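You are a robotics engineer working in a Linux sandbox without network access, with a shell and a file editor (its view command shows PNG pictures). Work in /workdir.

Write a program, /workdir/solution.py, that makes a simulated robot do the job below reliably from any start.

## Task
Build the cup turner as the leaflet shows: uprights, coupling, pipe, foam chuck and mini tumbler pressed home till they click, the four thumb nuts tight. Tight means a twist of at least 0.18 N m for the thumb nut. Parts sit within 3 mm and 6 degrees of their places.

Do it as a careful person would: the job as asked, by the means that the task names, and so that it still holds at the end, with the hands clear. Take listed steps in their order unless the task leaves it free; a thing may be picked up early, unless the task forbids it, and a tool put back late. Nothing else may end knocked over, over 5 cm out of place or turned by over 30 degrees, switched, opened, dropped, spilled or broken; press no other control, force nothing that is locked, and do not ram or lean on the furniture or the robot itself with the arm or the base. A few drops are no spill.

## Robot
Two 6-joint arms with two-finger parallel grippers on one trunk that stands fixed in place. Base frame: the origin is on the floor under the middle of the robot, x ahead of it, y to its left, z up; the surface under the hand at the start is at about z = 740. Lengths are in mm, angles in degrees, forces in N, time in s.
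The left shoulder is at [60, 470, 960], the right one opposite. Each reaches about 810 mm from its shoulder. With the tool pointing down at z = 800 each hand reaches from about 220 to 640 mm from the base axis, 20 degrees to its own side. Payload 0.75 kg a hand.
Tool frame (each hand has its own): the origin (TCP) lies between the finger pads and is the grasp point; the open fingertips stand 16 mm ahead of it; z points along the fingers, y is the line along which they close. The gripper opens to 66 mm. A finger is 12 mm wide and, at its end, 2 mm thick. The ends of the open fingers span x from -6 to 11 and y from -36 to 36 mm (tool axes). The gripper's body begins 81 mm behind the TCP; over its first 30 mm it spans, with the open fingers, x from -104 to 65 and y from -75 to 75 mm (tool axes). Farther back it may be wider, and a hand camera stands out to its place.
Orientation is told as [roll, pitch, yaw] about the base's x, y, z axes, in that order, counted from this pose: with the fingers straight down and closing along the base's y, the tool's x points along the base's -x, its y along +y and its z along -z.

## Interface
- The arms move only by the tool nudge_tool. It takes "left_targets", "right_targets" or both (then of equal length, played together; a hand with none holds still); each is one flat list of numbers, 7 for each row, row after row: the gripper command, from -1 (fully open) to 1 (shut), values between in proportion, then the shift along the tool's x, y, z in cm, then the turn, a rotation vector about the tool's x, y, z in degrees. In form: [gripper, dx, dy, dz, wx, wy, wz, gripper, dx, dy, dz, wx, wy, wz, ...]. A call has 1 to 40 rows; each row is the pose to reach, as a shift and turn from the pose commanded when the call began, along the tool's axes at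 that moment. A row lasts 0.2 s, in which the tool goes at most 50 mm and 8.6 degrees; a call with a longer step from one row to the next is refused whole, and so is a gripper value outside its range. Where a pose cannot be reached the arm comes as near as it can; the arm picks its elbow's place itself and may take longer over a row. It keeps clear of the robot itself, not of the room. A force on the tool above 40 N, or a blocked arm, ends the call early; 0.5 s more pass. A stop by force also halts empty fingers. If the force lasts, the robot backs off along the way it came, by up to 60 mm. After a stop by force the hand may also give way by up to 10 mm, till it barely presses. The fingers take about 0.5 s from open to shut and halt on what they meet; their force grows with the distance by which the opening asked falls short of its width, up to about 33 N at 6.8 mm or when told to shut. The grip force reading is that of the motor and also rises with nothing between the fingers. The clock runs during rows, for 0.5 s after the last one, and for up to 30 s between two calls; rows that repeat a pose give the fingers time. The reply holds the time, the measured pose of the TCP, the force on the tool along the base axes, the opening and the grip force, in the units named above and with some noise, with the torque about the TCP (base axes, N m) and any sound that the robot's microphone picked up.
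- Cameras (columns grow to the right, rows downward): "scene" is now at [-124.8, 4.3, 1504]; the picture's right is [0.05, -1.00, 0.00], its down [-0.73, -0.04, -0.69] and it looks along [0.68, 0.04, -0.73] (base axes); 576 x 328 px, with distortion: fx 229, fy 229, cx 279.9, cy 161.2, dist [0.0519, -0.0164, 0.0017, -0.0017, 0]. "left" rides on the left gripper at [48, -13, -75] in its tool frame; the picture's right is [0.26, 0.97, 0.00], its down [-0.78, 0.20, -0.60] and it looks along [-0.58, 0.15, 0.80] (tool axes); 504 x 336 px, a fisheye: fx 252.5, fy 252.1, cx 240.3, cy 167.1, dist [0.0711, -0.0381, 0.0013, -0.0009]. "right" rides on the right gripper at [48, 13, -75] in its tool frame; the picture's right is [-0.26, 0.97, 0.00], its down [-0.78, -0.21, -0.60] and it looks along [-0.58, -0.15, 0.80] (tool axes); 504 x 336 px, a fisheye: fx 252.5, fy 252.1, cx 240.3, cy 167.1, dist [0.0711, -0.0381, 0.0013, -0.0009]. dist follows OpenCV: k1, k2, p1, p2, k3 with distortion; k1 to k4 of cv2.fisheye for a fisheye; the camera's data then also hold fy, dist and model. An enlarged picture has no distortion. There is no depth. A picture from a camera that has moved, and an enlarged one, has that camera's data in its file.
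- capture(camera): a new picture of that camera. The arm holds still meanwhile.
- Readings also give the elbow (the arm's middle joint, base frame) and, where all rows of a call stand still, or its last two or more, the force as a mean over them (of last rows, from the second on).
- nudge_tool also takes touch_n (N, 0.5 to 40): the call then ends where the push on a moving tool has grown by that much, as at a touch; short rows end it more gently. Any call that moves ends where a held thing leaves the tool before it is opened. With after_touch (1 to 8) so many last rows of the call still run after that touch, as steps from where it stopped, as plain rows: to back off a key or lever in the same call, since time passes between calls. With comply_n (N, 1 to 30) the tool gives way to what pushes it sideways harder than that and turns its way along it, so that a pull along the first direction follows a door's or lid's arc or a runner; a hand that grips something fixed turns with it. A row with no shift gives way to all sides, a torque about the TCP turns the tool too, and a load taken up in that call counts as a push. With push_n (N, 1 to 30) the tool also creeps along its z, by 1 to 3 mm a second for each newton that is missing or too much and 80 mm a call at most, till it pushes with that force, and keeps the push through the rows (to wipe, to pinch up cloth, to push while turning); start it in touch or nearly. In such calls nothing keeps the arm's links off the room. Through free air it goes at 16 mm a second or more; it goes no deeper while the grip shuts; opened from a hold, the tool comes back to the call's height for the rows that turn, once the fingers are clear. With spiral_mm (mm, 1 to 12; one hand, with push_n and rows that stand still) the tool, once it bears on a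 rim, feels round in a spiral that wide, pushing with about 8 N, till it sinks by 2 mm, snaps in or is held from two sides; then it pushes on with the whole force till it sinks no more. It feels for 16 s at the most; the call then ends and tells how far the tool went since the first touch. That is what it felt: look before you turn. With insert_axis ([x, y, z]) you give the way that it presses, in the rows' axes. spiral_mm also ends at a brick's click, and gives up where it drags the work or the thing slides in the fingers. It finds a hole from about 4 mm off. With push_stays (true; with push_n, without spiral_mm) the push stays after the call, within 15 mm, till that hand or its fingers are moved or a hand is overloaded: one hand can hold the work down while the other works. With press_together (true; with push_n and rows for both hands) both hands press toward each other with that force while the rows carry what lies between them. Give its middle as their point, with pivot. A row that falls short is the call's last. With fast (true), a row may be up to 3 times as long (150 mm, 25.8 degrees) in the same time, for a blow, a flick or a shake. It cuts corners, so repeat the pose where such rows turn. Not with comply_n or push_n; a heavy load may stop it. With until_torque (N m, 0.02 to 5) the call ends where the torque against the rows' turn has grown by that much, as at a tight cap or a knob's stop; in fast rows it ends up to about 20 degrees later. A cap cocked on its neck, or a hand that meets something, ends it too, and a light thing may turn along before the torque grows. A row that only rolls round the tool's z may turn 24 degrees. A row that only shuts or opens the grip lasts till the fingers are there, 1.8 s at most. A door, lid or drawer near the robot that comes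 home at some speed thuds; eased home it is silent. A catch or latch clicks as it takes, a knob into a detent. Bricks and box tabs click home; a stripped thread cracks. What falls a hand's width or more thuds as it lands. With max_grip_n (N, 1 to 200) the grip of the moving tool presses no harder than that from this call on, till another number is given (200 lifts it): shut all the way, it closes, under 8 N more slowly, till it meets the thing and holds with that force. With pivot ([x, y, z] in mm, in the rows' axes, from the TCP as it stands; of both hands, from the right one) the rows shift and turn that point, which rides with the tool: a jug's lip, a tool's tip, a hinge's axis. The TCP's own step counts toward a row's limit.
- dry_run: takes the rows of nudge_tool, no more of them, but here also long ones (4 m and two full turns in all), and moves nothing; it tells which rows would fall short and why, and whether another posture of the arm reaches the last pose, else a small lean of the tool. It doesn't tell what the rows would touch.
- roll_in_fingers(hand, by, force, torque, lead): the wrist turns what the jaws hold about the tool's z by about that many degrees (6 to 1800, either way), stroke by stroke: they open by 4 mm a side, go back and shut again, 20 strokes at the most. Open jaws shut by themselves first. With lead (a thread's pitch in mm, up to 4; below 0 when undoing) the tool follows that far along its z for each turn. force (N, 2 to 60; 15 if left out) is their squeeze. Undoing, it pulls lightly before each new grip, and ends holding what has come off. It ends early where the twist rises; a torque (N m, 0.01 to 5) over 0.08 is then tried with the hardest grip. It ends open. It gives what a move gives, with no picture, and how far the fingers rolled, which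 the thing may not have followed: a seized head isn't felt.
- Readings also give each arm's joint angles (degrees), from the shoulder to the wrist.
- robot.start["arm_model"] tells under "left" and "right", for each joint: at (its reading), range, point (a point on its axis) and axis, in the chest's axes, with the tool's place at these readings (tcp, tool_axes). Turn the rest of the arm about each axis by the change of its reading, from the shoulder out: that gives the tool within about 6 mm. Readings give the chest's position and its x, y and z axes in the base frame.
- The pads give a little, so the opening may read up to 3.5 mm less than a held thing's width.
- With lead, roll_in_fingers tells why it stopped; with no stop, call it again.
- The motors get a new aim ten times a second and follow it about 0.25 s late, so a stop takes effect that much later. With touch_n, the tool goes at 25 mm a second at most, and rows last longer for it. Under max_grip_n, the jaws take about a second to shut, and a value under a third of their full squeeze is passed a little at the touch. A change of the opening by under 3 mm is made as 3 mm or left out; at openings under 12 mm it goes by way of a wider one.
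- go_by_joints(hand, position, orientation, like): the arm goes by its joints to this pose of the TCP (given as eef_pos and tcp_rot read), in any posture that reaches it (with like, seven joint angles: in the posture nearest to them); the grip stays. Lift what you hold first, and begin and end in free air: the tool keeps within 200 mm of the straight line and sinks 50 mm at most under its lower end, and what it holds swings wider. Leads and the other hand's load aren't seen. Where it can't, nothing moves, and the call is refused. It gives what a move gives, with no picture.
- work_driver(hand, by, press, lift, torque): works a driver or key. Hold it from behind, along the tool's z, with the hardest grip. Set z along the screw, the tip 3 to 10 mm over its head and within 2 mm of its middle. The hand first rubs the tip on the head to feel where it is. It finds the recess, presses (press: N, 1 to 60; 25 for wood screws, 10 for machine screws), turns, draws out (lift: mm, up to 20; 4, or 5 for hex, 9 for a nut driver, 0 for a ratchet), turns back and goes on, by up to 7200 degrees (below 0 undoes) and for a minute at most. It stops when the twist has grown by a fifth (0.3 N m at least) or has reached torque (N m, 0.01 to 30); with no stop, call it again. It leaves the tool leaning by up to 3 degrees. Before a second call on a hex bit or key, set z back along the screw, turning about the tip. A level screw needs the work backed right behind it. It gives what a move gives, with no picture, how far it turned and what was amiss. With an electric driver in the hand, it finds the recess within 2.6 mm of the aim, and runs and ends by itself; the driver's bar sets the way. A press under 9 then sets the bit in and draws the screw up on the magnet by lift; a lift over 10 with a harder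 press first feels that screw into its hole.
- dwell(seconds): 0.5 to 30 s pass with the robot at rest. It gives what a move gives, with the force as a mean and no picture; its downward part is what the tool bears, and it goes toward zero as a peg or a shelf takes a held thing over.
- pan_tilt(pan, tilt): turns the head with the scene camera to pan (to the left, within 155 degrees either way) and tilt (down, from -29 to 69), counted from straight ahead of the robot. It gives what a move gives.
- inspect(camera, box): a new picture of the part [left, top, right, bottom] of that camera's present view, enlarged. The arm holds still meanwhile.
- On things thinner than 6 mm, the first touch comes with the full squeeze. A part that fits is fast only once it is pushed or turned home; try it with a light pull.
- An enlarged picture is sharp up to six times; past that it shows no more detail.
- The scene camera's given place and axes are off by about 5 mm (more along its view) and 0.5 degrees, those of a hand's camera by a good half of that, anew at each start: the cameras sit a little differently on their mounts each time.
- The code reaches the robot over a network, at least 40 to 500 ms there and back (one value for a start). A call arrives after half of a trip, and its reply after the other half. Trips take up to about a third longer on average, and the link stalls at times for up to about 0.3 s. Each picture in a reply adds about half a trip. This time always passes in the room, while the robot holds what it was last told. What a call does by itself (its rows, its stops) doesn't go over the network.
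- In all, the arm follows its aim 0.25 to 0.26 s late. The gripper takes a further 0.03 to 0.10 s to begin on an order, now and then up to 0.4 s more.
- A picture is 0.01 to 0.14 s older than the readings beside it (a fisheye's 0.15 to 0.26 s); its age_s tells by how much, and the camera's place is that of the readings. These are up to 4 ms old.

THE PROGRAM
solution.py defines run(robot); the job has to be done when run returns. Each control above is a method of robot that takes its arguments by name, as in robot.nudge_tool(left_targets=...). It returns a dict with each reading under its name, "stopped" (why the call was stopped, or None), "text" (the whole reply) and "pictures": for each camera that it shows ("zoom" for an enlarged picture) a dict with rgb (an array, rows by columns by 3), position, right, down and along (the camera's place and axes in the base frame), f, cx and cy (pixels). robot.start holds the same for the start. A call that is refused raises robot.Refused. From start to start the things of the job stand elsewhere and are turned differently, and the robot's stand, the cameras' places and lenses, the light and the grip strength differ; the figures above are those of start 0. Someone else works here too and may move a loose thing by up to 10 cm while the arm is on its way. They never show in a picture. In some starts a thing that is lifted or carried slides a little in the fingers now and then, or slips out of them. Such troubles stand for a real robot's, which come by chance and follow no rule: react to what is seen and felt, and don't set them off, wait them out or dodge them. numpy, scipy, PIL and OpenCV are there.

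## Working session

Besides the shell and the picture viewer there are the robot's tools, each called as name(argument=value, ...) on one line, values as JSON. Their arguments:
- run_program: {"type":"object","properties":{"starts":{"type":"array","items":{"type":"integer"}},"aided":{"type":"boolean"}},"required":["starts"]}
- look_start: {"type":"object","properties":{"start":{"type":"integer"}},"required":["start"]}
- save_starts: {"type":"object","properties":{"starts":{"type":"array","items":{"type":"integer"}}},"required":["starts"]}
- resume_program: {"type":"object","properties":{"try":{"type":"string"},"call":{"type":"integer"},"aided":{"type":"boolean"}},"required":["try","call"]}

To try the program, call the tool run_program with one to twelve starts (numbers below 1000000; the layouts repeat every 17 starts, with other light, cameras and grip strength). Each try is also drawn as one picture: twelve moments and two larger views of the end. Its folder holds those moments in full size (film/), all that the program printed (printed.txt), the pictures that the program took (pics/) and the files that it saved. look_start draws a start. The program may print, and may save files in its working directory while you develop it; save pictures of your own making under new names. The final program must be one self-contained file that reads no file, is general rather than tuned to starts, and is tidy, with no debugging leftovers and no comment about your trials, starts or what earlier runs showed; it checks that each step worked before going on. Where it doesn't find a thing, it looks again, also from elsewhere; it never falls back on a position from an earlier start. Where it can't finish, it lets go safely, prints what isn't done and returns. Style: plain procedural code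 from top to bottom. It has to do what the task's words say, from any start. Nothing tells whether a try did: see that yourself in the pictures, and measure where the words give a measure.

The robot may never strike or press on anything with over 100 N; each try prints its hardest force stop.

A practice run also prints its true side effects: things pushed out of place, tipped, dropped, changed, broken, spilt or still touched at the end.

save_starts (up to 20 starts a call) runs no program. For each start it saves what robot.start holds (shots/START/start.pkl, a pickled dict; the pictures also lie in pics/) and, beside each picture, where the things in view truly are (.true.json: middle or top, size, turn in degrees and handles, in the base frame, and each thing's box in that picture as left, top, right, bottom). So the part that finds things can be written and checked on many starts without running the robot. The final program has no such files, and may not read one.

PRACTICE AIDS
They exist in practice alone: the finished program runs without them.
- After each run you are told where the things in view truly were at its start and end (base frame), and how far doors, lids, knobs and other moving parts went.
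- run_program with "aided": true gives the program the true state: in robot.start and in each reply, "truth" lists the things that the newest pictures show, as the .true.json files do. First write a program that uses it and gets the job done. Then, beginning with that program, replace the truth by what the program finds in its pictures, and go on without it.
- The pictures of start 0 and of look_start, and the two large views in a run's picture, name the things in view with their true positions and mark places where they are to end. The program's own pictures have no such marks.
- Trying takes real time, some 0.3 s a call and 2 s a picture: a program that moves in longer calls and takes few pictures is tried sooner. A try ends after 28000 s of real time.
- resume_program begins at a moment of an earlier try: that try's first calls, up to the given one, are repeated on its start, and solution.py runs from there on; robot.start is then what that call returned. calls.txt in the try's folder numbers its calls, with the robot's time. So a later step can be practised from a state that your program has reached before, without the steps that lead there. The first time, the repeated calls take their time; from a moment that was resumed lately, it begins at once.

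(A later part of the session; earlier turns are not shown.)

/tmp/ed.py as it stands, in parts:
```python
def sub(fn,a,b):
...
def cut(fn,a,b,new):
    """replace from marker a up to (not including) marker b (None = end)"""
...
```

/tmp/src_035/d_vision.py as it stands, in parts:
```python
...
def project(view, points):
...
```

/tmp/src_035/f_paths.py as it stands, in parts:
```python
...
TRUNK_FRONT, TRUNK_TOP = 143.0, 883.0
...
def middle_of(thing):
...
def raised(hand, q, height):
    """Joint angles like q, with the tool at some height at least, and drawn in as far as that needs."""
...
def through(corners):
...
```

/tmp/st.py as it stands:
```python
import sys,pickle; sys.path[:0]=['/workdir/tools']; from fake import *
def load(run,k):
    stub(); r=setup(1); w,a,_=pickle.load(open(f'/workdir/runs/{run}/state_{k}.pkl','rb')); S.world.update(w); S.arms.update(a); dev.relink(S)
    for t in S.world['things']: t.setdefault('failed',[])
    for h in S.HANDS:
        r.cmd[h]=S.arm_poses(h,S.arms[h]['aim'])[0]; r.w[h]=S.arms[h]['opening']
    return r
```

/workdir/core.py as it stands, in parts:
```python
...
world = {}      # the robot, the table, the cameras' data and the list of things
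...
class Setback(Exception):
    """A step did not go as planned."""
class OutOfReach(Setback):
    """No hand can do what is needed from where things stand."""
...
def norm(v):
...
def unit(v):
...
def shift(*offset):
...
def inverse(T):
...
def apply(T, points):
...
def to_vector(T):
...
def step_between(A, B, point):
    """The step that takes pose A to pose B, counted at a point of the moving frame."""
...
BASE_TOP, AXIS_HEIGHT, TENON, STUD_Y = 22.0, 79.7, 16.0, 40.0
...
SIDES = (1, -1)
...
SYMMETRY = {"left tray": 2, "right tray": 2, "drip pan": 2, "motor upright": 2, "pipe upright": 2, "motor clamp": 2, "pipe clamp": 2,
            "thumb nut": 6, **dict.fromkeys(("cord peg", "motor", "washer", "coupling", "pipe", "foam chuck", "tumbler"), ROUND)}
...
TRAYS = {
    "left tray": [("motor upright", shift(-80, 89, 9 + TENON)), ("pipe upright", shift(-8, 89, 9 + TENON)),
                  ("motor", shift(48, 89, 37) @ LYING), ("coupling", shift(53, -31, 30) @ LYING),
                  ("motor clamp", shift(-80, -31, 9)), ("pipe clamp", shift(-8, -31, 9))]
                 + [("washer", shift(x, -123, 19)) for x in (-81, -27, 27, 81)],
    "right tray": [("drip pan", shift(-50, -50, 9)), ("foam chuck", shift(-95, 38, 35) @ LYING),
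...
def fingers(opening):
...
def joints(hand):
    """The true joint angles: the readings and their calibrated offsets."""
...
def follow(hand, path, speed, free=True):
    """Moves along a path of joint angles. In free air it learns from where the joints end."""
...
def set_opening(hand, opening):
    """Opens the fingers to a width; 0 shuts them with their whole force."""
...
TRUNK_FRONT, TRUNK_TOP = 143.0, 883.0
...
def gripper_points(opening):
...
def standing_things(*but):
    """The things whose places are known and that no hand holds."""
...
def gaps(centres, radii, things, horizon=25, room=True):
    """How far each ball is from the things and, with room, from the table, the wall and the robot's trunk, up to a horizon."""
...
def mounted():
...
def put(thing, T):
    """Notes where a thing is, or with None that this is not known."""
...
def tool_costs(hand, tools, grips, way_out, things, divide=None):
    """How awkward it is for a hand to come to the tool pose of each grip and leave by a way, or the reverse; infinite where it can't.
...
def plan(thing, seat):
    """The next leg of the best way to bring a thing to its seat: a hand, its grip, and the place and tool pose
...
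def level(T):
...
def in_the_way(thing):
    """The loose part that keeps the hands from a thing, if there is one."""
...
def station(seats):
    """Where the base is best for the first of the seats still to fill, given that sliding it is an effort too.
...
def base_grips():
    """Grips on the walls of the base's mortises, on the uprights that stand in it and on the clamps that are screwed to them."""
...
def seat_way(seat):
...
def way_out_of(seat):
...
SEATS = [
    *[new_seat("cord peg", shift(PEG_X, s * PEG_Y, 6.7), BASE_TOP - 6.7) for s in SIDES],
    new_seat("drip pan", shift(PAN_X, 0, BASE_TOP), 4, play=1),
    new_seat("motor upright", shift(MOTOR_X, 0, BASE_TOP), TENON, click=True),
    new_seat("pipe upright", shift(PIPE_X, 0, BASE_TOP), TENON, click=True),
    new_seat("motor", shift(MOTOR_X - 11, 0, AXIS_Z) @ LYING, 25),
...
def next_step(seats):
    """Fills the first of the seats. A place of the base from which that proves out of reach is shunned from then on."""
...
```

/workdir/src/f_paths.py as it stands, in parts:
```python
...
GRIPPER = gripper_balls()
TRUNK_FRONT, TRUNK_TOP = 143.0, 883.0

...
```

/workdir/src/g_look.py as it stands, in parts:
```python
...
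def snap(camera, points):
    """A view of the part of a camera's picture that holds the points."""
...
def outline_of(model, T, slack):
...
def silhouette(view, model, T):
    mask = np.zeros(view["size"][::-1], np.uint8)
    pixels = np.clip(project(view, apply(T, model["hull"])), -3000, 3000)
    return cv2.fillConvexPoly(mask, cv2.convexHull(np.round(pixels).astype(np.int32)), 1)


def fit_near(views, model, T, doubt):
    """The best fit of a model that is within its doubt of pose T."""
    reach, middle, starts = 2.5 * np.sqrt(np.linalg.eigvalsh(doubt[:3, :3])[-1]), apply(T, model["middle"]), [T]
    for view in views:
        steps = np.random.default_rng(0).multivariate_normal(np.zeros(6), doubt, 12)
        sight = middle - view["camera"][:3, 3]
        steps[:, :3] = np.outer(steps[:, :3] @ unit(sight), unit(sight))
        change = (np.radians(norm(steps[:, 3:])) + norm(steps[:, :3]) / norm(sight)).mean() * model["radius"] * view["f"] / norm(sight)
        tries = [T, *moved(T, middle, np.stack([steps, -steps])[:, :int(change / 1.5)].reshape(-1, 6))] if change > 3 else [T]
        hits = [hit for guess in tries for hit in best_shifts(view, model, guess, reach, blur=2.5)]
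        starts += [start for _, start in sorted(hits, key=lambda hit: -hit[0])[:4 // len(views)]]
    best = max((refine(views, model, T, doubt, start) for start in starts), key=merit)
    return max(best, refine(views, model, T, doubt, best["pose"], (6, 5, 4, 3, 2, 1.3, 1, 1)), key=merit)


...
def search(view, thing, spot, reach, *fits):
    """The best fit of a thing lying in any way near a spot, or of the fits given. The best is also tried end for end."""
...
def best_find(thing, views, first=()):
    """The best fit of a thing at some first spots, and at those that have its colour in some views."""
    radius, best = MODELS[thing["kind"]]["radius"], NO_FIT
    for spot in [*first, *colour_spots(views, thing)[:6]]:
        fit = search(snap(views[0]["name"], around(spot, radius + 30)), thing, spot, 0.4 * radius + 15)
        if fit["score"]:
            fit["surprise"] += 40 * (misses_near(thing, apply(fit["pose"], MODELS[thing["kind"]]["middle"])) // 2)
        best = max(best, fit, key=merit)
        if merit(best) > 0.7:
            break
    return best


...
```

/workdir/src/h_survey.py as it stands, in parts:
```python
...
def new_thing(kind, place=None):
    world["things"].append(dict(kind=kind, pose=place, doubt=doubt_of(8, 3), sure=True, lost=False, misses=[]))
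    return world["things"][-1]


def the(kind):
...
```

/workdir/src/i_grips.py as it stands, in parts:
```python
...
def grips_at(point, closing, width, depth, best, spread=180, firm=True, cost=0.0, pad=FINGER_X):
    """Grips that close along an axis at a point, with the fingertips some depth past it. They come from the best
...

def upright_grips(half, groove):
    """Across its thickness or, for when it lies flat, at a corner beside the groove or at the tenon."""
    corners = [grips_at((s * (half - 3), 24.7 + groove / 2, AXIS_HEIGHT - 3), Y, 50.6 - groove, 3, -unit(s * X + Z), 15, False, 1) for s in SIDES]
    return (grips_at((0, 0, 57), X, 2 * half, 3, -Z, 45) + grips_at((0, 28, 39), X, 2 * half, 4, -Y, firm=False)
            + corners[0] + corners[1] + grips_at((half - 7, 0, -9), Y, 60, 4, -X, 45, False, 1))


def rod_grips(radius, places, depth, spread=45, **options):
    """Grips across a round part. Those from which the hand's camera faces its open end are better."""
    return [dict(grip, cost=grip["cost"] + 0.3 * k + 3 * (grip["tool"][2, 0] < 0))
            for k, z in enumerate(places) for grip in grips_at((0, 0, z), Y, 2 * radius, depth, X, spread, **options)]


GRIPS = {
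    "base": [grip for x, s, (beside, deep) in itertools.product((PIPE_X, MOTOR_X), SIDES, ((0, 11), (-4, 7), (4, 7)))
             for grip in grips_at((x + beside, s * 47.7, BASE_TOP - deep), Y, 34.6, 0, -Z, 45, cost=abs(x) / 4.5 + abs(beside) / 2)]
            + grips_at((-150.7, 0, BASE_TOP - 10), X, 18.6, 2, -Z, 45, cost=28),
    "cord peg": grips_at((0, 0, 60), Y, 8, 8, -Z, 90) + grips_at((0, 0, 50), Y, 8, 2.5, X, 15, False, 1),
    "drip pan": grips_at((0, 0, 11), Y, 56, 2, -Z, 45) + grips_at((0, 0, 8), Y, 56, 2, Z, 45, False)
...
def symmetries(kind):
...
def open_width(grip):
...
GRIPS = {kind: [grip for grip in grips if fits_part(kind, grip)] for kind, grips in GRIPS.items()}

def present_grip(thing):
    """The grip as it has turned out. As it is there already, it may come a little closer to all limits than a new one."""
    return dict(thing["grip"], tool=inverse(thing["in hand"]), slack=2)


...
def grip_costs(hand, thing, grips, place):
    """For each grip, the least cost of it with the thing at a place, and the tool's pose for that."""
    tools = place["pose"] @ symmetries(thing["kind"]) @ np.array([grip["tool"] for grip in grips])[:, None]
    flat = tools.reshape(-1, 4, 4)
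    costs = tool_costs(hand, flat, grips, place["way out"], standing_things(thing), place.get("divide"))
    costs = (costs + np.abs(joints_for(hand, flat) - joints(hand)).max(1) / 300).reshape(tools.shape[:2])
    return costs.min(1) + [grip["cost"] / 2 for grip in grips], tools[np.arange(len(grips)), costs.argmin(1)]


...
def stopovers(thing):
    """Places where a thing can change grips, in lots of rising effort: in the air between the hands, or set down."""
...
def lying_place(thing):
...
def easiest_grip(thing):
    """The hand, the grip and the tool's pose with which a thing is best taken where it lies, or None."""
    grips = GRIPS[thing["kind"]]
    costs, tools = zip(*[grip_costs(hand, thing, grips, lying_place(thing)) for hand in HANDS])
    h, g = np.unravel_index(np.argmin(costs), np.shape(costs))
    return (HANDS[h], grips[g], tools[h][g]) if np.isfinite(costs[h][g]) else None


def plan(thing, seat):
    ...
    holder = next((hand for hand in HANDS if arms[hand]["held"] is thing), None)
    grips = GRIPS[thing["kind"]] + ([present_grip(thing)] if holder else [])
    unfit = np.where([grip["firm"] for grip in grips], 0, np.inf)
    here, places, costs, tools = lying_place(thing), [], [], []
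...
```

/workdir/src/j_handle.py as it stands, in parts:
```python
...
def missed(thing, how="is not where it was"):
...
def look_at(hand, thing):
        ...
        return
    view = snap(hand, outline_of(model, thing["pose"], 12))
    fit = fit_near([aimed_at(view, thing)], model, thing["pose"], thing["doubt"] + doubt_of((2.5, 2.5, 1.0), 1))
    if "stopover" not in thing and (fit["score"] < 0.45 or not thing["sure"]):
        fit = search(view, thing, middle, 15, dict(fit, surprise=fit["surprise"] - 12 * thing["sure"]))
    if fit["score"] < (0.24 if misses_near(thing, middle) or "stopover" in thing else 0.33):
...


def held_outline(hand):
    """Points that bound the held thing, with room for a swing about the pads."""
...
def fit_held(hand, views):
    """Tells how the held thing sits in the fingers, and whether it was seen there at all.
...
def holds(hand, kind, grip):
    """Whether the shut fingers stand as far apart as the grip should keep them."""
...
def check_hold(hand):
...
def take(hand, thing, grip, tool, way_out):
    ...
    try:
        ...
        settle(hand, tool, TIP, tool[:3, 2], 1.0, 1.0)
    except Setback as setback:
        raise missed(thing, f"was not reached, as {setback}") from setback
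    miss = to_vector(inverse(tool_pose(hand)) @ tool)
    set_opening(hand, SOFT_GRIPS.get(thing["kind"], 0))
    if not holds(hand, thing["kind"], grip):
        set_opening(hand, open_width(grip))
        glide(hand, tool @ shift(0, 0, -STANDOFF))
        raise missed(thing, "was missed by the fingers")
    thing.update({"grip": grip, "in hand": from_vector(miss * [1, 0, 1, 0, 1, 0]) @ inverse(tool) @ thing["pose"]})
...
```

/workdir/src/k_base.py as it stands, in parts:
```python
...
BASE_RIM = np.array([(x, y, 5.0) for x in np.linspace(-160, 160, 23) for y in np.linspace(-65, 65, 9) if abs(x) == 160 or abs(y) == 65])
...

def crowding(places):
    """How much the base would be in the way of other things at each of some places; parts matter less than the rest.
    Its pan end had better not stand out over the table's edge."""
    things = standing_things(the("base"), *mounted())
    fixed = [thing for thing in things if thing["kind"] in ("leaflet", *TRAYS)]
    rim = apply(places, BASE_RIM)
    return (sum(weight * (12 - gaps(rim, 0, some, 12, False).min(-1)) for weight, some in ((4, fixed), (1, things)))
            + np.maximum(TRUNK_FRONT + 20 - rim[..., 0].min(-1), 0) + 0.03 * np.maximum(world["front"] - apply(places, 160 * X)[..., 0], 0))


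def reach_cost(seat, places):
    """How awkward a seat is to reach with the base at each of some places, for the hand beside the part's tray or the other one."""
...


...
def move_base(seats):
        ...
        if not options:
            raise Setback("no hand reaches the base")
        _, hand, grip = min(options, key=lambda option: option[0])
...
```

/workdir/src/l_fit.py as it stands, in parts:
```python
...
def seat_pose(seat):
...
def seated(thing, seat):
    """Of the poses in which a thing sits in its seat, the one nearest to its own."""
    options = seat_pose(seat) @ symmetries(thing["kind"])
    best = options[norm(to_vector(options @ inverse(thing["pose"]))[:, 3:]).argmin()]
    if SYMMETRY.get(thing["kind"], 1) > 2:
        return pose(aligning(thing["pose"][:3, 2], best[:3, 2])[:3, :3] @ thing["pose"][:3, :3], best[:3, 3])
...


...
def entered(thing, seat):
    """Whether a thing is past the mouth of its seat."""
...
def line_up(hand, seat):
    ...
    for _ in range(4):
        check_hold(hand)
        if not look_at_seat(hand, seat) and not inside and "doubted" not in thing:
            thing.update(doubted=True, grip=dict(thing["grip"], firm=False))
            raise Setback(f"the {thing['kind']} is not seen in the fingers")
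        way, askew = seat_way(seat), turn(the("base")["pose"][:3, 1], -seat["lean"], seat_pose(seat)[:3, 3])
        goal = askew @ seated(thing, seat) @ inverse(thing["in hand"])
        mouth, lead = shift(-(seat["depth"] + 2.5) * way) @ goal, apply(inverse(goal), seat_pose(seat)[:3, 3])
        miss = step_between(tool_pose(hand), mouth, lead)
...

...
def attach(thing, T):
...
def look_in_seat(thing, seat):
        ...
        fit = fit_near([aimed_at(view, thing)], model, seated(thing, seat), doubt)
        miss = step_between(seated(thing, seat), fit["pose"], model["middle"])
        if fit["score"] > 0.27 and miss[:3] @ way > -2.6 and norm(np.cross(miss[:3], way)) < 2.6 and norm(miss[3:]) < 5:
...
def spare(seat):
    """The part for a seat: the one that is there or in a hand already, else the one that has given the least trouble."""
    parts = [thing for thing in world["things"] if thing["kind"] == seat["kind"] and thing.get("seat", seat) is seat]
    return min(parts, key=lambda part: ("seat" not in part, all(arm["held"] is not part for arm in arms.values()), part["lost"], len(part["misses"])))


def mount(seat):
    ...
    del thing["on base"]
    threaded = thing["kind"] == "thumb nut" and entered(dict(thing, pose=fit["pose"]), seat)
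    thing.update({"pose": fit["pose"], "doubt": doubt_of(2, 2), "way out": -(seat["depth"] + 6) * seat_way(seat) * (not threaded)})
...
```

```bash
cd /workdir; rm -rf /tmp/src_036; cp -r src /tmp/src_036; cat > /tmp/e37.py <<'E'
import sys; sys.path.insert(0,'/tmp')
from ed import *
sub('src/l_fit.py','miss = step_between(seated(thing, seat), fit["pose"], model["middle"])','miss = step_between(seated(fit, seat), fit["pose"], model["middle"])')
sub('src/l_fit.py','''    options = seat_pose(seat) @ symmetries(thing["kind"])
    best = options[norm(to_vector(options @ inverse(thing["pose"]))[:, 3:]).argmin()]
    if SYMMETRY.get(thing["kind"], 1) > 2:''','''    options = seat_pose(seat) @ symmetries(seat["kind"])
    best = options[norm(to_vector(options @ inverse(thing["pose"]))[:, 3:]).argmin()]
    if SYMMETRY.get(seat["kind"], 1) > 2:''')
sub('src/l_fit.py','entered(dict(thing, pose=fit["pose"]), seat)','entered(fit, seat)')
sub('src/k_base.py','''            raise Setback("no hand reaches the base")''','''            return''')
sub('src/k_base.py','TRUNK_FRONT + 20 - rim','TRUNK_FRONT - 5 - rim')
sub('src/f_paths.py','TRUNK_FRONT, TRUNK_TOP = 143.0, 883.0','TRUNK_FRONT, TRUNK_TOP = 168.0, 883.0')
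cut('src/i_grips.py','def upright_grips','def rod_grips','''def upright_grips(half, groove):
    """Across its thickness or, for when it lies flat, at a corner beside the groove, where it swings upright as it is lifted."""
    corners = [dict(grip, swings=True) for s in SIDES
               for grip in grips_at((s * (half - 3), 24.7 + groove / 2, AXIS_HEIGHT - 3), Y, 50.6 - groove, 3, -unit(s * X + Z), 45, False, 1)]
    return grips_at((0, 0, 57), X, 2 * half, 3, -Z, 45) + grips_at((0, 28, 39), X, 2 * half, 4, -Y, firm=False) + corners


''')
sub('src/j_handle.py','''        check_hold(hand)
    thing.pop("way out", None)
''','''        check_hold(hand)
    thing.pop("way out", None)
    if "swings" in grip:
        follow(hand, through([joints(hand), raised(hand, joints(hand), tool[2, 3] + 110)]), 50)
        check_hold(hand)
        fit_held(hand, [snap(hand, held_outline(hand))])
''')
sub('src/g_look.py','''        if fit["score"]:
''','''        if fit["score"]:
            sight = np.r_[unit(spot - views[0]["camera"][:3, 3]), 0, 0, 0]
            fit["doubt"] = fit["doubt"] + 12 ** 2 * np.outer(sight, sight)
''')
sub('src/j_handle.py','''    view = snap(hand, outline_of(model, thing["pose"], 12))
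''','''    reach = 8 + reach_of(thing["doubt"])
    view = snap(hand, outline_of(model, thing["pose"], reach))
''')
sub('src/j_handle.py','search(view, thing, middle, 15, dict(','search(view, thing, middle, reach + 2, dict(')
sub('src/g_look.py','''def fit_near(views, model, T, doubt):
    """The best fit of a model that is within its doubt of pose T."""
    reach, middle, starts = 2.5 * np.sqrt(np.linalg.eigvalsh(doubt[:3, :3])[-1]), apply(T, model["middle"]), [T]
''','''def reach_of(doubt):
    """How far off a thing may be."""
    return 2.5 * np.sqrt(np.linalg.eigvalsh(doubt[:3, :3])[-1])


def fit_near(views, model, T, doubt):
    """The best fit of a model that is within its doubt of pose T."""
    reach, middle, starts = reach_of(doubt), apply(T, model["middle"]), [T]
''')
sub('src/g_look.py','''    mask = np.zeros(view["size"][::-1], np.uint8)
    pixels = np.clip(project(view, apply(T, model["hull"])), -3000, 3000)
    return cv2.fillConvexPoly(mask, cv2.convexHull(np.round(pixels).astype(np.int32)), 1)
''','''    mask, points = np.zeros(view["size"][::-1], np.uint8), apply(T, model["hull"])
    pixels = np.clip(project(view, points), -3000, 3000)[apply(inverse(view["camera"]), points)[:, 2] > 20]
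    return cv2.fillConvexPoly(mask, cv2.convexHull(np.round(pixels).astype(np.int32)), 1) if len(pixels) else mask
''')
sub('src/h_survey.py','lost=False, misses=[]))','lost=False, misses=[], failed=[]))')
sub('src/j_handle.py','''    except Setback as setback:
        raise missed(thing, f"was not reached''','''    except Setback as setback:
        thing["failed"].append(tool)
        raise missed(thing, f"was not reached''')
sub('src/j_handle.py','''    if not holds(hand, thing["kind"], grip):
        set_opening(hand, open_width(grip))
''','''    if not holds(hand, thing["kind"], grip):
        thing["failed"].append(tool)
        set_opening(hand, open_width(grip))
''')
sub('src/i_grips.py','''    """For each grip, the least cost of it with the thing at a place, and the tool's pose for that."""
''','''    """For each grip, the least cost of it with the thing at a place, and the tool's pose for that. Poses that have failed are shunned."""
''')
sub('src/i_grips.py','''    costs = (costs + np.abs(''','''    for failed in thing["failed"]:
        costs += 6 * (norm(to_vector(inverse(failed) @ flat)) < 25)
    costs = (costs + np.abs(''')
E
python /tmp/e37.py && ./build.sh; grep -n "def doubt_of" -A8 src/d_vision.py; grep -n "def refine" -A45 src/d_vision.py
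cat > /tmp/q1.py <<'E'
import sys; sys.path.insert(0,'/tmp'); from st import *
r=load('036_start26',16)
for t in S.world['things']:
    if t['kind']=='thumb nut': print(S.middle_of(t),t['pose'][:3,2].round(2).tolist(),t['lost'],len(t['misses']),'seat' in t)
seat=S.SEATS[16]; th=S.spare(seat); print('spare',S.middle_of(th))
g=S.GRIPS['thumb nut']
c,T=S.grip_costs('right',th,g,S.lying_place(th))
ok=np.flatnonzero(np.isfinite(c)); print([(k,g[k]['width'],g[k]['tool'][:3,2].round(2).tolist()) for k in ok])
for n,lot in enumerate(S.stopovers(th)):
    print('lot',n,len(lot))
    for p in lot:
        for h in S.HANDS:
            c,_=S.grip_costs(h,th,g,p)
            f=np.isfinite(c)
            if f[ok].any(): print('  ',h,p['pose'][:3,3].round(),p['pose'][:3,2].round(2).tolist(),f.sum(),f[ok].sum(),[k for k in np.flatnonzero(f) if g[k]['firm']])
E
python /tmp/q1.py
```

```text
89:def doubt_of(shifts, turns, axes=np.eye(4)):
90-    """The covariance of a step, from its spreads along and about a frame's axes."""
91-    R = np.kron(np.eye(2), axes[:3, :3])
92-    return R @ np.diag(np.r_[np.ones(3) * shifts, np.ones(3) * turns] ** 2) @ R.T
93-
94-
95-def edge_evidence(view, model, T, k, spread):
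96-    """For the edge points k: their rates, their gaps to the picture's edges, how clear those are, and their shares."""
97-    points, pixels, normals, share = edge_normals(view, model, T, k)
101:def refine(views, model, guess, doubt, start=None, spreads=(5, 3, 2, 1.3, 1, 1)):
102-    """Fits the model's edges in one view or more. doubt is the covariance of a step from the guess, about the model's middle."""
103-    T = guess if start is None else start
104-    prior = np.linalg.inv(doubt)
105-    for n, spread in enumerate(spreads):
106-        if n % 3 == 0:
107-            shown = [(view, k) for view in views for k in [visible_edges(view, model, T)] if len(k) >= 12]
108-        if not shown:
109-            return dict(pose=guess, score=0.0, doubt=doubt, surprise=0.0)
110-        rates, gap, clarity, share = (np.concatenate(column) for column in zip(*[edge_evidence(view, model, T, k, spread) for view, k in shown]))
111-        so_far, step = step_between(guess, T, model["middle"]), np.zeros(6)
112-        for _ in range(3):
113-            weight = 60 * share * clarity / (1 + ((gap - rates @ step) / (0.6 * spread)) ** 2) ** 2 / (0.6 * spread) ** 2
114-            evidence = rates.T @ (rates * weight[:, None])
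115-            step = np.linalg.solve(evidence + prior, rates.T @ (weight * gap) - prior @ so_far)
116-        T = moved(T, apply(T, model["middle"]), step)
117-    agreement = clarity * np.exp(-0.5 * ((gap - rates @ step) / 0.9) ** 2)
118-    return dict(pose=T, score=float(share @ agreement) / len(shown), doubt=np.linalg.inv(evidence + prior),
119-                surprise=float((so_far + step) @ prior @ (so_far + step)))
120-
121-
122-def best_shifts(view, model, T, reach, count=2, blur=2.0):
123-    """Scores and poses near T, shifted across the line of sight by up to reach mm, at which the edges agree best."""
124-    k = visible_edges(view, model, T, 220)
125-    if len(k) < 12:
126-        return []
127-    _, pixels, normals, share = edge_normals(view, model, T, k)
128-    if blur not in view["blurred"]:
129-        view["blurred"][blur] = cv2.GaussianBlur(view["edges"], (0, 0), blur)[::2, ::2] * blur * 2.5
130-    per_mm = view["f"] / apply(inverse(view["camera"]) @ T, model["middle"])[2]
131-    half = int(np.clip(reach * per_mm / 2, 1, 70)) + 1
132-    field = np.pad(view["blurred"][blur], ((half, half), (half, half), (0, 0)))
133-    windows = np.lib.stride_tricks.sliding_window_view(field, (2 * half + 1, 2 * half + 1), (0, 1))
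134-    u, v = np.round(pixels / 2).astype(int).T
135-    twice = np.c_[normals[:, 0] ** 2 - normals[:, 1] ** 2, 2 * normals[:, 0] * normals[:, 1]]
136-    score = np.tensordot((twice * share[:, None]).astype(np.float32), windows[v, u], 2)
137-    rows, columns = np.nonzero(score >= cv2.dilate(score, np.ones((5, 5), np.uint8)))
138-    best = np.argsort(-score[rows, columns])[:count]
139-    return [(score[row, column], shift(view["camera"][:3, :2] @ [column - half, row - half] * 2 / per_mm) @ T)
140-            for row, column in zip(rows[best], columns[best])]
[353.5 133.8 887.1] [-0.0, -0.01, 1.0] False 0 True
[275.8 135.2 887.1] [-0.0, -0.01, 1.0] False 0 True
[ 322.  -178.7  750.6] [-0.76, -0.08, 0.64] False 0 False
[ 307.7 -348.   753.5] [-0.97, 0.24, 0.0] False 0 False
spare [ 322.  -178.7  750.6]
[(np.int64(66), 31, [0.0, -0.71, -0.71]), (np.int64(67), 31, [0.0, -0.71, -0.71]), (np.int64(69), 31, [0.0, -0.5, -0.87]), (np.int64(71), 31, [0.0, -0.26, -0.97]), (np.int64(74), 31, [0.0, 0.26, -0.97]), (np.int64(76), 31, [0.0, 0.5, -0.87]), (np.int64(78), 31, [0.0, 0.71, -0.71]), (np.int64(79), 31, [0.0, 0.71, -0.71])]
lot 0 6
   right [332.   6. 940.] [0.0, -1.0, 0.0] 24 6 []
   left [332.  -6. 940.] [0.0, 1.0, 0.0] 16 6 []
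   right [282.   6. 940.] [0.0, -1.0, 0.0] 24 6 []
   left [282.  -6. 940.] [0.0, 1.0, 0.0] 12 6 []
   right [232.   6. 940.] [0.0, -1.0, 0.0] 20 6 []
   left [232.  -6. 940.] [0.0, 1.0, 0.0] 16 6 []
lot 1 10
   left [277. 244. 740.] [0.0, 0.0, 1.0] 26 6 [np.int64(0), np.int64(1)]
   left [277. 244. 740.] [-0.0, 0.0, 1.0] 26 6 [np.int64(0), np.int64(1)]
   right [ 277. -176.  740.] [0.0, 0.0, 1.0] 26 6 [np.int64(0), np.int64(1)]
   right [ 277. -176.  740.] [-0.0, 0.0, 1.0] 26 6 [np.int64(0), np.int64(1)]
   left [433.  76. 740.] [0.0, 0.0, 1.0] 20 2 [np.int64(0), np.int64(1)]
   left [433.  76. 740.] [-0.0, 0.0, 1.0] 20 6 [np.int64(0), np.int64(1)]
   right [ 345. -138.  759.] [0.0, 0.0, 1.0] 34 8 [np.int64(0), np.int64(1)]
   right [ 345. -138.  759.] [-0.0, 0.0, 1.0] 34 8 [np.int64(0), np.int64(1)]
lot 2 78
   left [269. 244. 754.] [1.0, -0.0, 0.0] 14 2 []
   left [270. 240. 754.] [0.87, 0.5, 0.0] 12 2 []
   left [273. 237. 754.] [0.5, 0.87, 0.0] 16 2 []
   left [271. 244. 747.] [0.81, -0.0, 0.59] 16 8 []
   left [272. 241. 747.] [0.7, 0.4, 0.59] 16 8 []
   left [274. 238. 747.] [0.4, 0.7, 0.59] 18 8 []
   left [277. 238. 747.] [0.0, 0.81, 0.59] 4 2 []
   left [280. 238. 747.] [-0.4, 0.7, 0.59] 2 2 []
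   left [283. 241. 747.] [-0.7, 0.4, 0.59] 12 2 []
   left [284. 244. 747.] [-0.81, 0.0, 0.59] 18 2 []
   left [280. 250. 747.] [-0.4, -0.7, 0.59] 20 4 []
   right [ 277. -168.  754.] [0.0, -1.0, 0.0] 14 2 []
   right [ 273. -169.  754.] [0.5, -0.87, 0.0] 18 2 []
   right [ 270. -172.  754.] [0.87, -0.5, 0.0] 14 2 []
   right [ 277. -170.  747.] [0.0, -0.81, 0.59] 28 8 []
   right [ 274. -170.  747.] [0.4, -0.7, 0.59] 24 8 []
   right [ 272. -173.  747.] [0.7, -0.4, 0.59] 22 8 []
   right [ 271. -176.  747.] [0.81, -0.0, 0.59] 12 4 []
   right [ 272. -179.  747.] [0.7, 0.4, 0.59] 22 4 []
   right [ 277. -182.  747.] [0.0, 0.81, 0.59] 22 2 []
   right [ 280. -182.  747.] [-0.4, 0.7, 0.59] 18 4 []
   right [ 283. -179.  747.] [-0.7, 0.4, 0.59] 16 2 []
   right [ 284. -176.  747.] [-0.81, 0.0, 0.59] 12 2 []
   right [ 283. -173.  747.] [-0.7, -0.4, 0.59] 12 2 []
   right [ 280. -170.  747.] [-0.4, -0.7, 0.59] 16 2 []
lot 3 20
   right [433.  16. 740.] [0.0, 0.0, 1.0] 6 4 []
   left [433.  16. 740.] [-0.0, 0.0, 1.0] 10 6 []
   left [277. 484. 740.] [0.0, 0.0, 1.0] 22 4 [np.int64(0), np.int64(1)]
   left [277. 484. 740.] [-0.0, 0.0, 1.0] 22 4 [np.int64(0), np.int64(1)]
   right [ 277. -212.  740.] [0.0, 0.0, 1.0] 26 6 [np.int64(0), np.int64(1)]
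   right [ 277. -212.  740.] [-0.0, 0.0, 1.0] 26 6 [np.int64(0), np.int64(1)]
   left [469.  76. 740.] [0.0, 0.0, 1.0] 26 6 [np.int64(0), np.int64(1)]
   left [469.  76. 740.] [-0.0, 0.0, 1.0] 26 6 [np.int64(0), np.int64(1)]
   right [397. -68. 740.] [0.0, 0.0, 1.0] 24 4 [np.int64(0), np.int64(1)]
   right [397. -68. 740.] [-0.0, 0.0, 1.0] 26 6 [np.int64(0), np.int64(1)]
   left [277. 520. 740.] [0.0, 0.0, 1.0] 22 4 [np.int64(0), np.int64(1)]
   left [277. 520. 740.] [-0.0, 0.0, 1.0] 22 4 [np.int64(0), np.int64(1)]
   right [ 277. -248.  740.] [0.0, 0.0, 1.0] 26 6 [np.int64(0), np.int64(1)]
   right [ 277. -248.  740.] [-0.0, 0.0, 1.0] 26 6 [np.int64(0), np.int64(1)]
   left [457. 112. 740.] [0.0, 0.0, 1.0] 26 6 [np.int64(0), np.int64(1)]
   left [457. 112. 740.] [-0.0, 0.0, 1.0] 26 6 [np.int64(0), np.int64(1)]
   left [ 397. -104.  740.] [0.0, 0.0, 1.0] 2 2 []
   right [ 397. -104.  740.] [0.0, 0.0, 1.0] 26 6 [np.int64(0), np.int64(1)]
   right [ 397. -104.  740.] [-0.0, 0.0, 1.0] 26 6 [np.int64(0), np.int64(1)]
```

```bash
cd /workdir; cat > /tmp/q1.py <<'E'
import sys; sys.path.insert(0,'/tmp'); from st import *
r=load('036_start26',16)
seat=S.SEATS[16]; th=S.spare(seat); print('spare',S.middle_of(th))
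g=S.GRIPS['thumb nut']
pl={"pose": S.shift(-seat["short"] * S.seat_way(seat)) @ S.seat_pose(seat), "way out": S.way_out_of(seat)}
for h in S.HANDS:
    c,_=S.grip_costs(h,th,g,pl); print(h,c[:2],np.isfinite(c).sum())
print(S.the('base')['pose'][:3,3], S.station(S.SEATS[16:])[:3,3])
try: print(S.plan(th,pl)[:1],legs)
except Exception as e: print(repr(e))
print([ (t['kind'],S.middle_of(t).round()) for t in S.standing_things()])
E
python /tmp/q1.py; grep -n "SEAT 16" -A40 runs/036_start26/log.txt | cut -c1-220
```

```text
spare [ 322.  -178.7  750.6]
left [1.8 1.8] 36
right [2.2 2.2] 52
[305.5  14.1 737.7] [305.5  14.1 737.7]
('right',) ['R<20']
[('base', array([305.,  14., 751.])), ('leaflet', array([799.,  55., 869.])), ('left tray', array([446., 363., 754.])), ('right tray', array([ 474., -301.,  754.])), ('motor upright', array([316., 138., 819.])), ('pipe upright', array([306.,  22., 811.])), ('motor', array([315., 128., 840.])), ('coupling', array([313., 104., 839.])), ('motor clamp', array([316., 138., 858.])), ('pipe clamp', array([306.,  21., 850.])), ('washer', array([357., 133., 878.])), ('washer', array([277., 141., 877.])), ('washer', array([345.,  18., 863.])), ('washer', array([265.,  25., 863.])), ('drip pan', array([298., -71., 768.])), ('foam chuck', array([ 519., -232.,  775.])), ('tumbler', array([ 509., -350.,  780.])), ('pipe', array([305.,   8., 839.])), ('cord peg', array([359.,  75., 780.])), ('cord peg', array([264.,  84., 780.])), ('thumb nut', array([353., 134., 887.])), ('thumb nut', array([276., 135., 887.])), ('thumb nut', array([ 322., -179.,  751.])), ('thumb nut', array([ 308., -348.,  754.]))]
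787:[773 1362s] === SEAT 16 thumb nut
788-[773 1362s] station [305.5  14.1 740.1] base [305.5  14.1 740.1] -95
789-[773 1362s] PRINT Setback: no grip on the thumb nut leads to its place.
790-[776 1379s] station [328.   16.  740.1] base [305.5  14.1 740.1] -95
791-[776 1379s] PRINT Setback: no hand reaches the base.
792-[778 1381s] station [328.   16.  740.1] base [305.5  14.1 740.1] -95
793-[778 1381s] PRINT Setback: no hand reaches the base.
794-[780 1383s] station [328.   16.  740.1] base [305.5  14.1 740.1] -95
795-[780 1383s] PRINT Setback: no hand reaches the base.
796-[780 1383s] PRINT FAILED seat 16 thumb nut it failed 4 times
797-[782 1386s] SAVED 17 real 1686 cpu 220 {'real_nudge_tool': 1226, 'n_nudge_tool': 609, 'real_pan_tilt': 1, 'n_pan_tilt': 1, 'real_capture': 1, 'n_capture': 1, 'real_inspect': 225, 'n_inspect': 171}
798-[782 1386s] === SEAT 17 thumb nut
799-[782 1386s] station [305.5  14.1 740.1] base [305.5  14.1 740.1] -95
800-[782 1386s] PRINT Setback: no grip on the thumb nut leads to its place.
801-[784 1398s] station [328.   10.  740.1] base [305.5  14.1 740.1] -95
802-[784 1398s] PRINT Setback: no hand reaches the base.
803-[786 1401s] station [328.   10.  740.1] base [305.5  14.1 740.1] -95
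804-[786 1401s] PRINT Setback: no hand reaches the base.
805-[788 1403s] station [328.   10.  740.1] base [305.5  14.1 740.1] -95
806-[788 1403s] PRINT Setback: no hand reaches the base.
807-[788 1403s] PRINT FAILED seat 17 thumb nut it failed 4 times
808-[790 1406s] SAVED 18 real 1708 cpu 232 {'real_nudge_tool': 1237, 'n_nudge_tool': 617, 'real_pan_tilt': 1, 'n_pan_tilt': 1, 'real_capture': 1, 'n_capture': 1, 'real_inspect': 225, 'n_inspect': 171}
809-[790 1406s] === SEAT 18 foam chuck
810-[790 1406s] station [305.5  14.1 740.1] base [305.5  14.1 740.1] -95
811-[790 1406s] PLAN foam chuck right w 44 firm here tcp [ 519.  -229.2  784.2] z [0.0, 0.0, -1.0] x [-0.07, -1.0, -0.0] 0.5s
812-[792 1410s]   #345 foam chuck right sc 0.65 su 10 [-2.3  0.3  3.5 -0.6 -0.2 -0.1] 0.1s
813-[793 1412s]   settle 1 [ 0.9  0.7  1.4  0.1 -0.2  0.2]
814-[797 1418s]   settle 3 [ 0.8 -0.4  0.6 -0.2  0.1  0.2]
815-[798 1419s]   >> nudge_tool stopped in row 2 (right hand): the held thing left the tool; the commanded pose is now the measured one ['stopped in row 2 (right hand): the held thing left the tool; the commanded pose is
816-[800 1422s] PLAN foam chuck right w 44 firm seat tcp [297.6 -74.2 851.3] z [-0.0, -0.0, -1.0] x [-0.09, -1.0, 0.0] 0.7s
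817-[807 1436s]   hold_down tcp [321.4 138.5 892.7] F [ 2.5 -3.8 23.7] M [0.09, 0.2, 0.0] w 1.4 g 0.5
818-[808 1436s]   #346 base+ right sc 0.52 su 1 [-0.3  1.3 -0.5 -0.1  0.  -0. ] 0.3s
819-[808 1436s]   #347 foam chuck right sc 0.57 su 1 [ 0.1 -0.3  0.7 -0.  -0.1 -0.2] 0.1s
820-[808 1436s]   #348 foam chuck right sc 0.67 su 1 [-0.4 -0.6  1.9  0.2  0.  -0.1] 0.2s
821-[808 1436s]   held seen True [-0.  -0.2 -0.2  0.1 -0.2  0.2]
822-[813 1444s]   settle 5 [ 0.7  0.9  0.8  0.1 -0.5 -0.1]
823-[814 1444s]   #349 base+ right sc 0.51 su 0 [-0.   0.4 -0.5 -0.  -0.   0.1] 0.5s
824-[814 1444s]   #350 foam chuck right sc 0.59 su 0 [-0.  -0.  -0.  -0.1 -0.  -0. ] 0.2s
825-[814 1444s]   #351 foam chuck right sc 0.59 su 0 [-0.  -0.  -0.  -0.1 -0.  -0. ] 0.3s
826-[814 1444s]   held seen True [-0.  -0.2 -0.1  0.1 -0.1  0.2]
827-[815 1446s]   push n2 f0 miss [ 0.9 -1.2  1.3  0.1 -0.3  0. ] tcp [295.6 -99.4 851.5] F [-2.2 -4.  -0.1] help [321.4 138.6 892.7] [ 2.6 -2.3 21.9]
```

```bash
cd /workdir; diff runs/036_start26/core_used.py core.py | head -120; cat > /tmp/q2.py <<'E'
import sys; sys.path.insert(0,'/tmp'); from st import *
r=load('036_start26',16)
S.TRUNK_FRONT=143
try: S.next_step(S.SEATS[16:]); print(legs)
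except Exception as e: traceback.print_exc(); print(legs)
E
python /tmp/q2.py
```

```text
772c772
< TRUNK_FRONT, TRUNK_TOP = 143.0, 883.0
---
> TRUNK_FRONT, TRUNK_TOP = 168.0, 883.0
985,987c985,992
<     mask = np.zeros(view["size"][::-1], np.uint8)
<     pixels = np.clip(project(view, apply(T, model["hull"])), -3000, 3000)
<     return cv2.fillConvexPoly(mask, cv2.convexHull(np.round(pixels).astype(np.int32)), 1)
---
>     mask, points = np.zeros(view["size"][::-1], np.uint8), apply(T, model["hull"])
>     pixels = np.clip(project(view, points), -3000, 3000)[apply(inverse(view["camera"]), points)[:, 2] > 20]
>     return cv2.fillConvexPoly(mask, cv2.convexHull(np.round(pixels).astype(np.int32)), 1) if len(pixels) else mask
> 
> 
> def reach_of(doubt):
>     """How far off a thing may be."""
>     return 2.5 * np.sqrt(np.linalg.eigvalsh(doubt[:3, :3])[-1])
992c997
<     reach, middle, starts = 2.5 * np.sqrt(np.linalg.eigvalsh(doubt[:3, :3])[-1]), apply(T, model["middle"]), [T]
---
>     reach, middle, starts = reach_of(doubt), apply(T, model["middle"]), [T]
1131a1137,1138
>             sight = np.r_[unit(spot - views[0]["camera"][:3, 3]), 0, 0, 0]
>             fit["doubt"] = fit["doubt"] + 12 ** 2 * np.outer(sight, sight)
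1169c1176
<     world["things"].append(dict(kind=kind, pose=place, doubt=doubt_of(8, 3), sure=True, lost=False, misses=[]))
---
>     world["things"].append(dict(kind=kind, pose=place, doubt=doubt_of(8, 3), sure=True, lost=False, misses=[], failed=[]))
1356,1359c1363,1366
<     """Across its thickness or, for when it lies flat, at a corner beside the groove or at the tenon."""
<     corners = [grips_at((s * (half - 3), 24.7 + groove / 2, AXIS_HEIGHT - 3), Y, 50.6 - groove, 3, -unit(s * X + Z), 15, False, 1) for s in SIDES]
<     return (grips_at((0, 0, 57), X, 2 * half, 3, -Z, 45) + grips_at((0, 28, 39), X, 2 * half, 4, -Y, firm=False)
<             + corners[0] + corners[1] + grips_at((half - 7, 0, -9), Y, 60, 4, -X, 45, False, 1))
---
>     """Across its thickness or, for when it lies flat, at a corner beside the groove, where it swings upright as it is lifted."""
>     corners = [dict(grip, swings=True) for s in SIDES
>                for grip in grips_at((s * (half - 3), 24.7 + groove / 2, AXIS_HEIGHT - 3), Y, 50.6 - groove, 3, -unit(s * X + Z), 45, False, 1)]
>     return grips_at((0, 0, 57), X, 2 * half, 3, -Z, 45) + grips_at((0, 28, 39), X, 2 * half, 4, -Y, firm=False) + corners
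1443c1450
<     """For each grip, the least cost of it with the thing at a place, and the tool's pose for that."""
---
>     """For each grip, the least cost of it with the thing at a place, and the tool's pose for that. Poses that have failed are shunned."""
1446a1454,1455
>     for failed in thing["failed"]:
>         costs += 6 * (norm(to_vector(inverse(failed) @ flat)) < 25)
1563c1572,1573
<     view = snap(hand, outline_of(model, thing["pose"], 12))
---
>     reach = 8 + reach_of(thing["doubt"])
>     view = snap(hand, outline_of(model, thing["pose"], reach))
1566c1576
<         fit = search(view, thing, middle, 15, dict(fit, surprise=fit["surprise"] - 12 * thing["sure"]))
---
>         fit = search(view, thing, middle, reach + 2, dict(fit, surprise=fit["surprise"] - 12 * thing["sure"]))
1639a1650
>         thing["failed"].append(tool)
1643a1655
>         thing["failed"].append(tool)
1655a1668,1671
>     if "swings" in grip:
>         follow(hand, through([joints(hand), raised(hand, joints(hand), tool[2, 3] + 110)]), 50)
>         check_hold(hand)
>         fit_held(hand, [snap(hand, held_outline(hand))])
1754c1770
<             + np.maximum(TRUNK_FRONT + 20 - rim[..., 0].min(-1), 0) + 0.03 * np.maximum(world["front"] - apply(places, 160 * X)[..., 0], 0))
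---
>             + np.maximum(TRUNK_FRONT - 5 - rim[..., 0].min(-1), 0) + 0.03 * np.maximum(world["front"] - apply(places, 160 * X)[..., 0], 0))
1837c1853
<             raise Setback("no hand reaches the base")
---
>             return
1871c1887
<     options = seat_pose(seat) @ symmetries(thing["kind"])
---
>     options = seat_pose(seat) @ symmetries(seat["kind"])
1873c1889
<     if SYMMETRY.get(thing["kind"], 1) > 2:
---
>     if SYMMETRY.get(seat["kind"], 1) > 2:
2073c2089
<         miss = step_between(seated(thing, seat), fit["pose"], model["middle"])
---
>         miss = step_between(seated(fit, seat), fit["pose"], model["middle"])
2105c2121
<     threaded = thing["kind"] == "thumb nut" and entered(dict(thing, pose=fit["pose"]), seat)
---
>     threaded = thing["kind"] == "thumb nut" and entered(fit, seat)
[]Traceback (most recent call last):
  File "/tmp/q2.py", line 4, in <module>
    try: S.next_step(S.SEATS[16:]); print(legs)
         ~~~~~~~~~~~^^^^^^^^^^^^^^
  File "/workdir/core.py", line 2207, in next_step
    mount(seats[0])
    ~~~~~^^^^^^^^^^
  File "/workdir/core.py", line 2109, in mount
    fit_part(thing, seat)
    ~~~~~~~~^^^^^^^^^^^^^
  File "/workdir/core.py", line 2047, in fit_part
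    hand, tool = bring(thing, {"pose": shift(-seat["short"] * seat_way(seat)) @ seat_pose(seat), "way out": way_out_of(seat)})
                 ~~~~~^^^^^^^^^^^^^^^^^^^^^^^^^^^^^^^^^^^^^^^^^^^^^^^^^^^^^^^^^^^^^^^^^^^^^^^^^^^^^^^^^^^^^^^^^^^^^^^^^^^^^^^^
  File "/workdir/core.py", line 1733, in bring
    hand, grip, place, tool = plan(thing, seat)
                              ~~~~^^^^^^^^^^^^^
  File "/workdir/tools/fake.py", line 58, in plan
    r=pl(th,seat); h,g,p,T=r; legs.append(h[0].upper()+('>' if S.arms[h]['held'] is th else '<')+('seat' if p is seat else 'air' if 'divide' in p else 'stop' if 'cost' in p else '')+'%.0f'%S.angle_between(T[:3,2],-S.Z)); return r
  File "/workdir/core.py", line 1535, in plan
    raise OutOfReach(f"no grip on the {thing['kind']} leads to its place")
core.OutOfReach: no grip on the thumb nut leads to its place
```

```bash
cd /workdir; cat > /tmp/q2.py <<'E'
import sys; sys.path.insert(0,'/tmp'); from st import *
r=load('036_start26',16)
S.put(S.the('base'),S.level(S.the('base')['pose']))
seat=S.SEATS[16]; th=S.spare(seat); print('spare',S.middle_of(th))
g=S.GRIPS['thumb nut']
pl={"pose": S.shift(-seat["short"] * S.seat_way(seat)) @ S.seat_pose(seat), "way out": S.way_out_of(seat)}
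for h in S.HANDS:
    c,_=S.grip_costs(h,th,g,pl); print(h,c[:2],np.isfinite(c).sum())
    c,_=S.grip_costs(h,th,g,S.lying_place(th)); print(h,np.flatnonzero(np.isfinite(c)))
print(S.in_the_way(th))
try: S.next_step(S.SEATS[16:]); print(legs)
except Exception as e: traceback.print_exc(); print(legs)
E
python /tmp/q2.py 2>&1 | grep -v "^ "
```

```text
Traceback (most recent call last):
core.OutOfReach: no grip on the thumb nut leads to its place
spare [ 322.  -178.7  750.6]
left [1.8 1.8] 36
left []
right [2.4 2.4] 52
right []
None
[]
```

```bash
cd /workdir; cat > /tmp/q2.py <<'E'
import sys; sys.path.insert(0,'/tmp'); from st import *
for run,k in (('036_start26',16),('036_start26',18),('036_start26',11),('036_start26',13),('036_start26',8),('036_start31',16),('036_start31',19)):
  r=load(run,k)
  base=S.the('base'); S.put(base,S.level(base['pose']))
  grips=S.base_grips(); tools=np.array([g['tool'] for g in grips])
  for h in S.HANDS:
    c=S.tool_costs(h,base['pose']@tools,grips,np.zeros(3),S.standing_things(base))
    print(run,k,h,len(grips),sorted({tuple(S.apply(tools[i],S.TIP).round().astype(int).tolist()) for i in np.flatnonzero(np.isfinite(c))})[:8])
r=load('036_start26',16);base=S.the('base'); S.put(base,S.level(base['pose']))
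cl=S.the('motor clamp'); g=[g for g in S.GRIPS['motor clamp'] if g['firm'] and g['tool'][2,2]<-.99][0]
for op in (46,36):
  c=S.apply(cl['pose']@g['tool'],S.gripper_points(op))
  for t in S.mounted(): print(op,t['kind'],(S.gaps(c,S.GRIPPER[:,3],[t],20)/S.LEEWAY).min().round(2))
E
python /tmp/q2.py 2>&1
```

```text
036_start26 16 left 78 []
036_start26 16 right 78 []
036_start26 18 left 78 []
036_start26 18 right 78 []
036_start26 11 left 78 [(-8, -1, 76), (-8, 0, 76), (-8, 1, 76)]
036_start26 11 right 78 [(-8, -1, 76), (-8, 0, 76), (-8, 1, 76)]
036_start26 13 left 78 []
036_start26 13 right 78 []
036_start26 8 left 78 [(-8, -1, 76), (-8, 0, 76), (-8, 1, 76)]
036_start26 8 right 78 [(-8, -1, 76), (-8, 0, 76), (-8, 1, 76)]
036_start31 16 left 78 []
036_start31 16 right 78 []
036_start31 19 left 78 []
036_start31 19 right 78 []
46 motor upright 1.8
46 pipe upright 1.8
46 motor 1.8
46 coupling 1.8
46 motor clamp 1.8
46 pipe clamp 1.8
46 washer 1.8
46 washer 1.8
46 washer 1.8
46 washer 1.8
46 drip pan 1.8
46 pipe 1.8
46 cord peg 1.8
46 cord peg 1.8
36 motor upright 1.8
36 pipe upright 1.8
36 motor 1.8
36 coupling 1.8
36 motor clamp 1.8
36 pipe clamp 1.8
36 washer 1.8
36 washer 1.8
36 washer 1.8
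36 washer 1.8
36 drip pan 1.8
36 pipe 1.8
36 cord peg 1.8
36 cord peg 1.8
```

```bash
cd /workdir; cat > /tmp/e38.py <<'E'
import sys; sys.path.insert(0,'/tmp')
from ed import *
cut('src/k_base.py','def crowding','def reach_cost','''def crowding(places):
    """How much the base would be in the way of other things at each of some places; loose parts matter less than the rest,
    but need room for the fingers. Its pan end had better not stand out over the table's edge."""
    things, rim = standing_things(the("base"), *mounted()), apply(places, BASE_RIM)
    fixed = [thing for thing in things if thing["kind"] in ("leaflet", *TRAYS)]
    zones = ((4, 12, fixed), (1, 12, things), (0.3, 40, standing_things(the("base"), *mounted(), *fixed)))
    return (sum(weight * (room - gaps(rim, 0, some, room, False).min(-1)) for weight, room, some in zones)
            + np.maximum(TRUNK_FRONT - 5 - rim[..., 0].min(-1), 0) + 0.03 * np.maximum(world["front"] - apply(places, 160 * X)[..., 0], 0))


''')
sub('src/i_grips.py','''    grips = GRIPS[thing["kind"]] + ([present_grip(thing)] if holder else [])
''','''    grips = new_grips(thing) + ([present_grip(thing)] if holder else [])
''')
sub('src/i_grips.py','''    grips = GRIPS[thing["kind"]]
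    costs, tools = zip(''','''    grips = new_grips(thing)
    costs, tools = zip(''')
sub('src/i_grips.py','''def present_grip(thing):''','''def new_grips(thing):
    """The grips to choose from. Each time that none of them would do, they may come a little closer to all limits."""
    return [dict(grip, slack=min(thing["cornered"], 2)) for grip in GRIPS[thing["kind"]]]


def present_grip(thing):''')
sub('src/i_grips.py','''    raise OutOfReach(f"no grip on''','''    thing["cornered"] += 1
    raise OutOfReach(f"no grip on''')
sub('src/h_survey.py','misses=[], failed=[]))','misses=[], failed=[], cornered=0))')
sub('src/l_fit.py','part["lost"], len(part["misses"])))','part["lost"],\n                                        len(part["misses"]) + part["cornered"]))')
E
python /tmp/e38.py; ./build.sh; sed -i "s/t.setdefault('failed',\[\])/t.setdefault('failed',[]); t.setdefault('cornered',0)/" /tmp/st.py
cat > /tmp/q2.py <<'E'
import sys; sys.path.insert(0,'/tmp'); from st import *
r=load('036_start26',16)
for t in S.world['things']:
    if t['kind']=='thumb nut' and 'seat' in t: S.attach(t,t['pose']); t['slack']=False
base=S.the('base'); S.put(base,S.level(base['pose']))
grips=S.base_grips(); tools=np.array([g['tool'] for g in grips])
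for h in S.HANDS:
    c=S.tool_costs(h,base['pose']@tools,grips,np.zeros(3),S.standing_things(base))
    print(h,len(grips),sorted({tuple(S.apply(tools[i],S.TIP).round().astype(int).tolist()) for i in np.flatnonzero(np.isfinite(c))})[:8])
for k in (16,16,16,17,17):
  legs.clear()
  try: S.next_step(S.SEATS[k:]); print(legs)
  except S.Setback as e: print(e,legs)
  print(S.the('base')['pose'][:3,3],[(S.middle_of(t).round(),t['cornered']) for t in S.world['things'] if t['kind']=='thumb nut'])
E
python /tmp/q2.py 2>&1
```

```text
left 96 [(-125, -2, 131), (-125, -1, 130), (-125, 0, 130), (-125, 1, 130), (-125, 2, 130)]
right 96 []
no grip on the thumb nut leads to its place []
[305.5  14.1 740.1] [(array([354., 135., 889.]), 0), (array([276., 136., 889.]), 0), (array([ 322., -179.,  751.]), 1), (array([ 308., -348.,  754.]), 0)]
['l[-125, 3]', 'R<0', 'R>stop0', 'R<52', 'R>stop45', 'L<0', 'L>seat0']
[304.   40.  740.1] [(array([341., 164., 889.]), 0), (array([264., 159., 889.]), 0), (array([ 322., -179.,  751.]), 1), (array([344.,  48., 875.]), 0)]
[]
[304.   40.  740.1] [(array([341., 164., 889.]), 0), (array([264., 159., 889.]), 0), (array([ 322., -179.,  751.]), 1), (array([344.,  48., 875.]), 0)]
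['R<28', 'R>stop30', 'R<0', 'R>seat0']
[304.   40.  740.1] [(array([341., 164., 889.]), 0), (array([264., 159., 889.]), 0), (array([264.,  48., 875.]), 1), (array([344.,  48., 875.]), 0)]
[]
[304.   40.  740.1] [(array([341., 164., 889.]), 0), (array([264., 159., 889.]), 0), (array([264.,  48., 875.]), 1), (array([344.,  48., 875.]), 0)]
```

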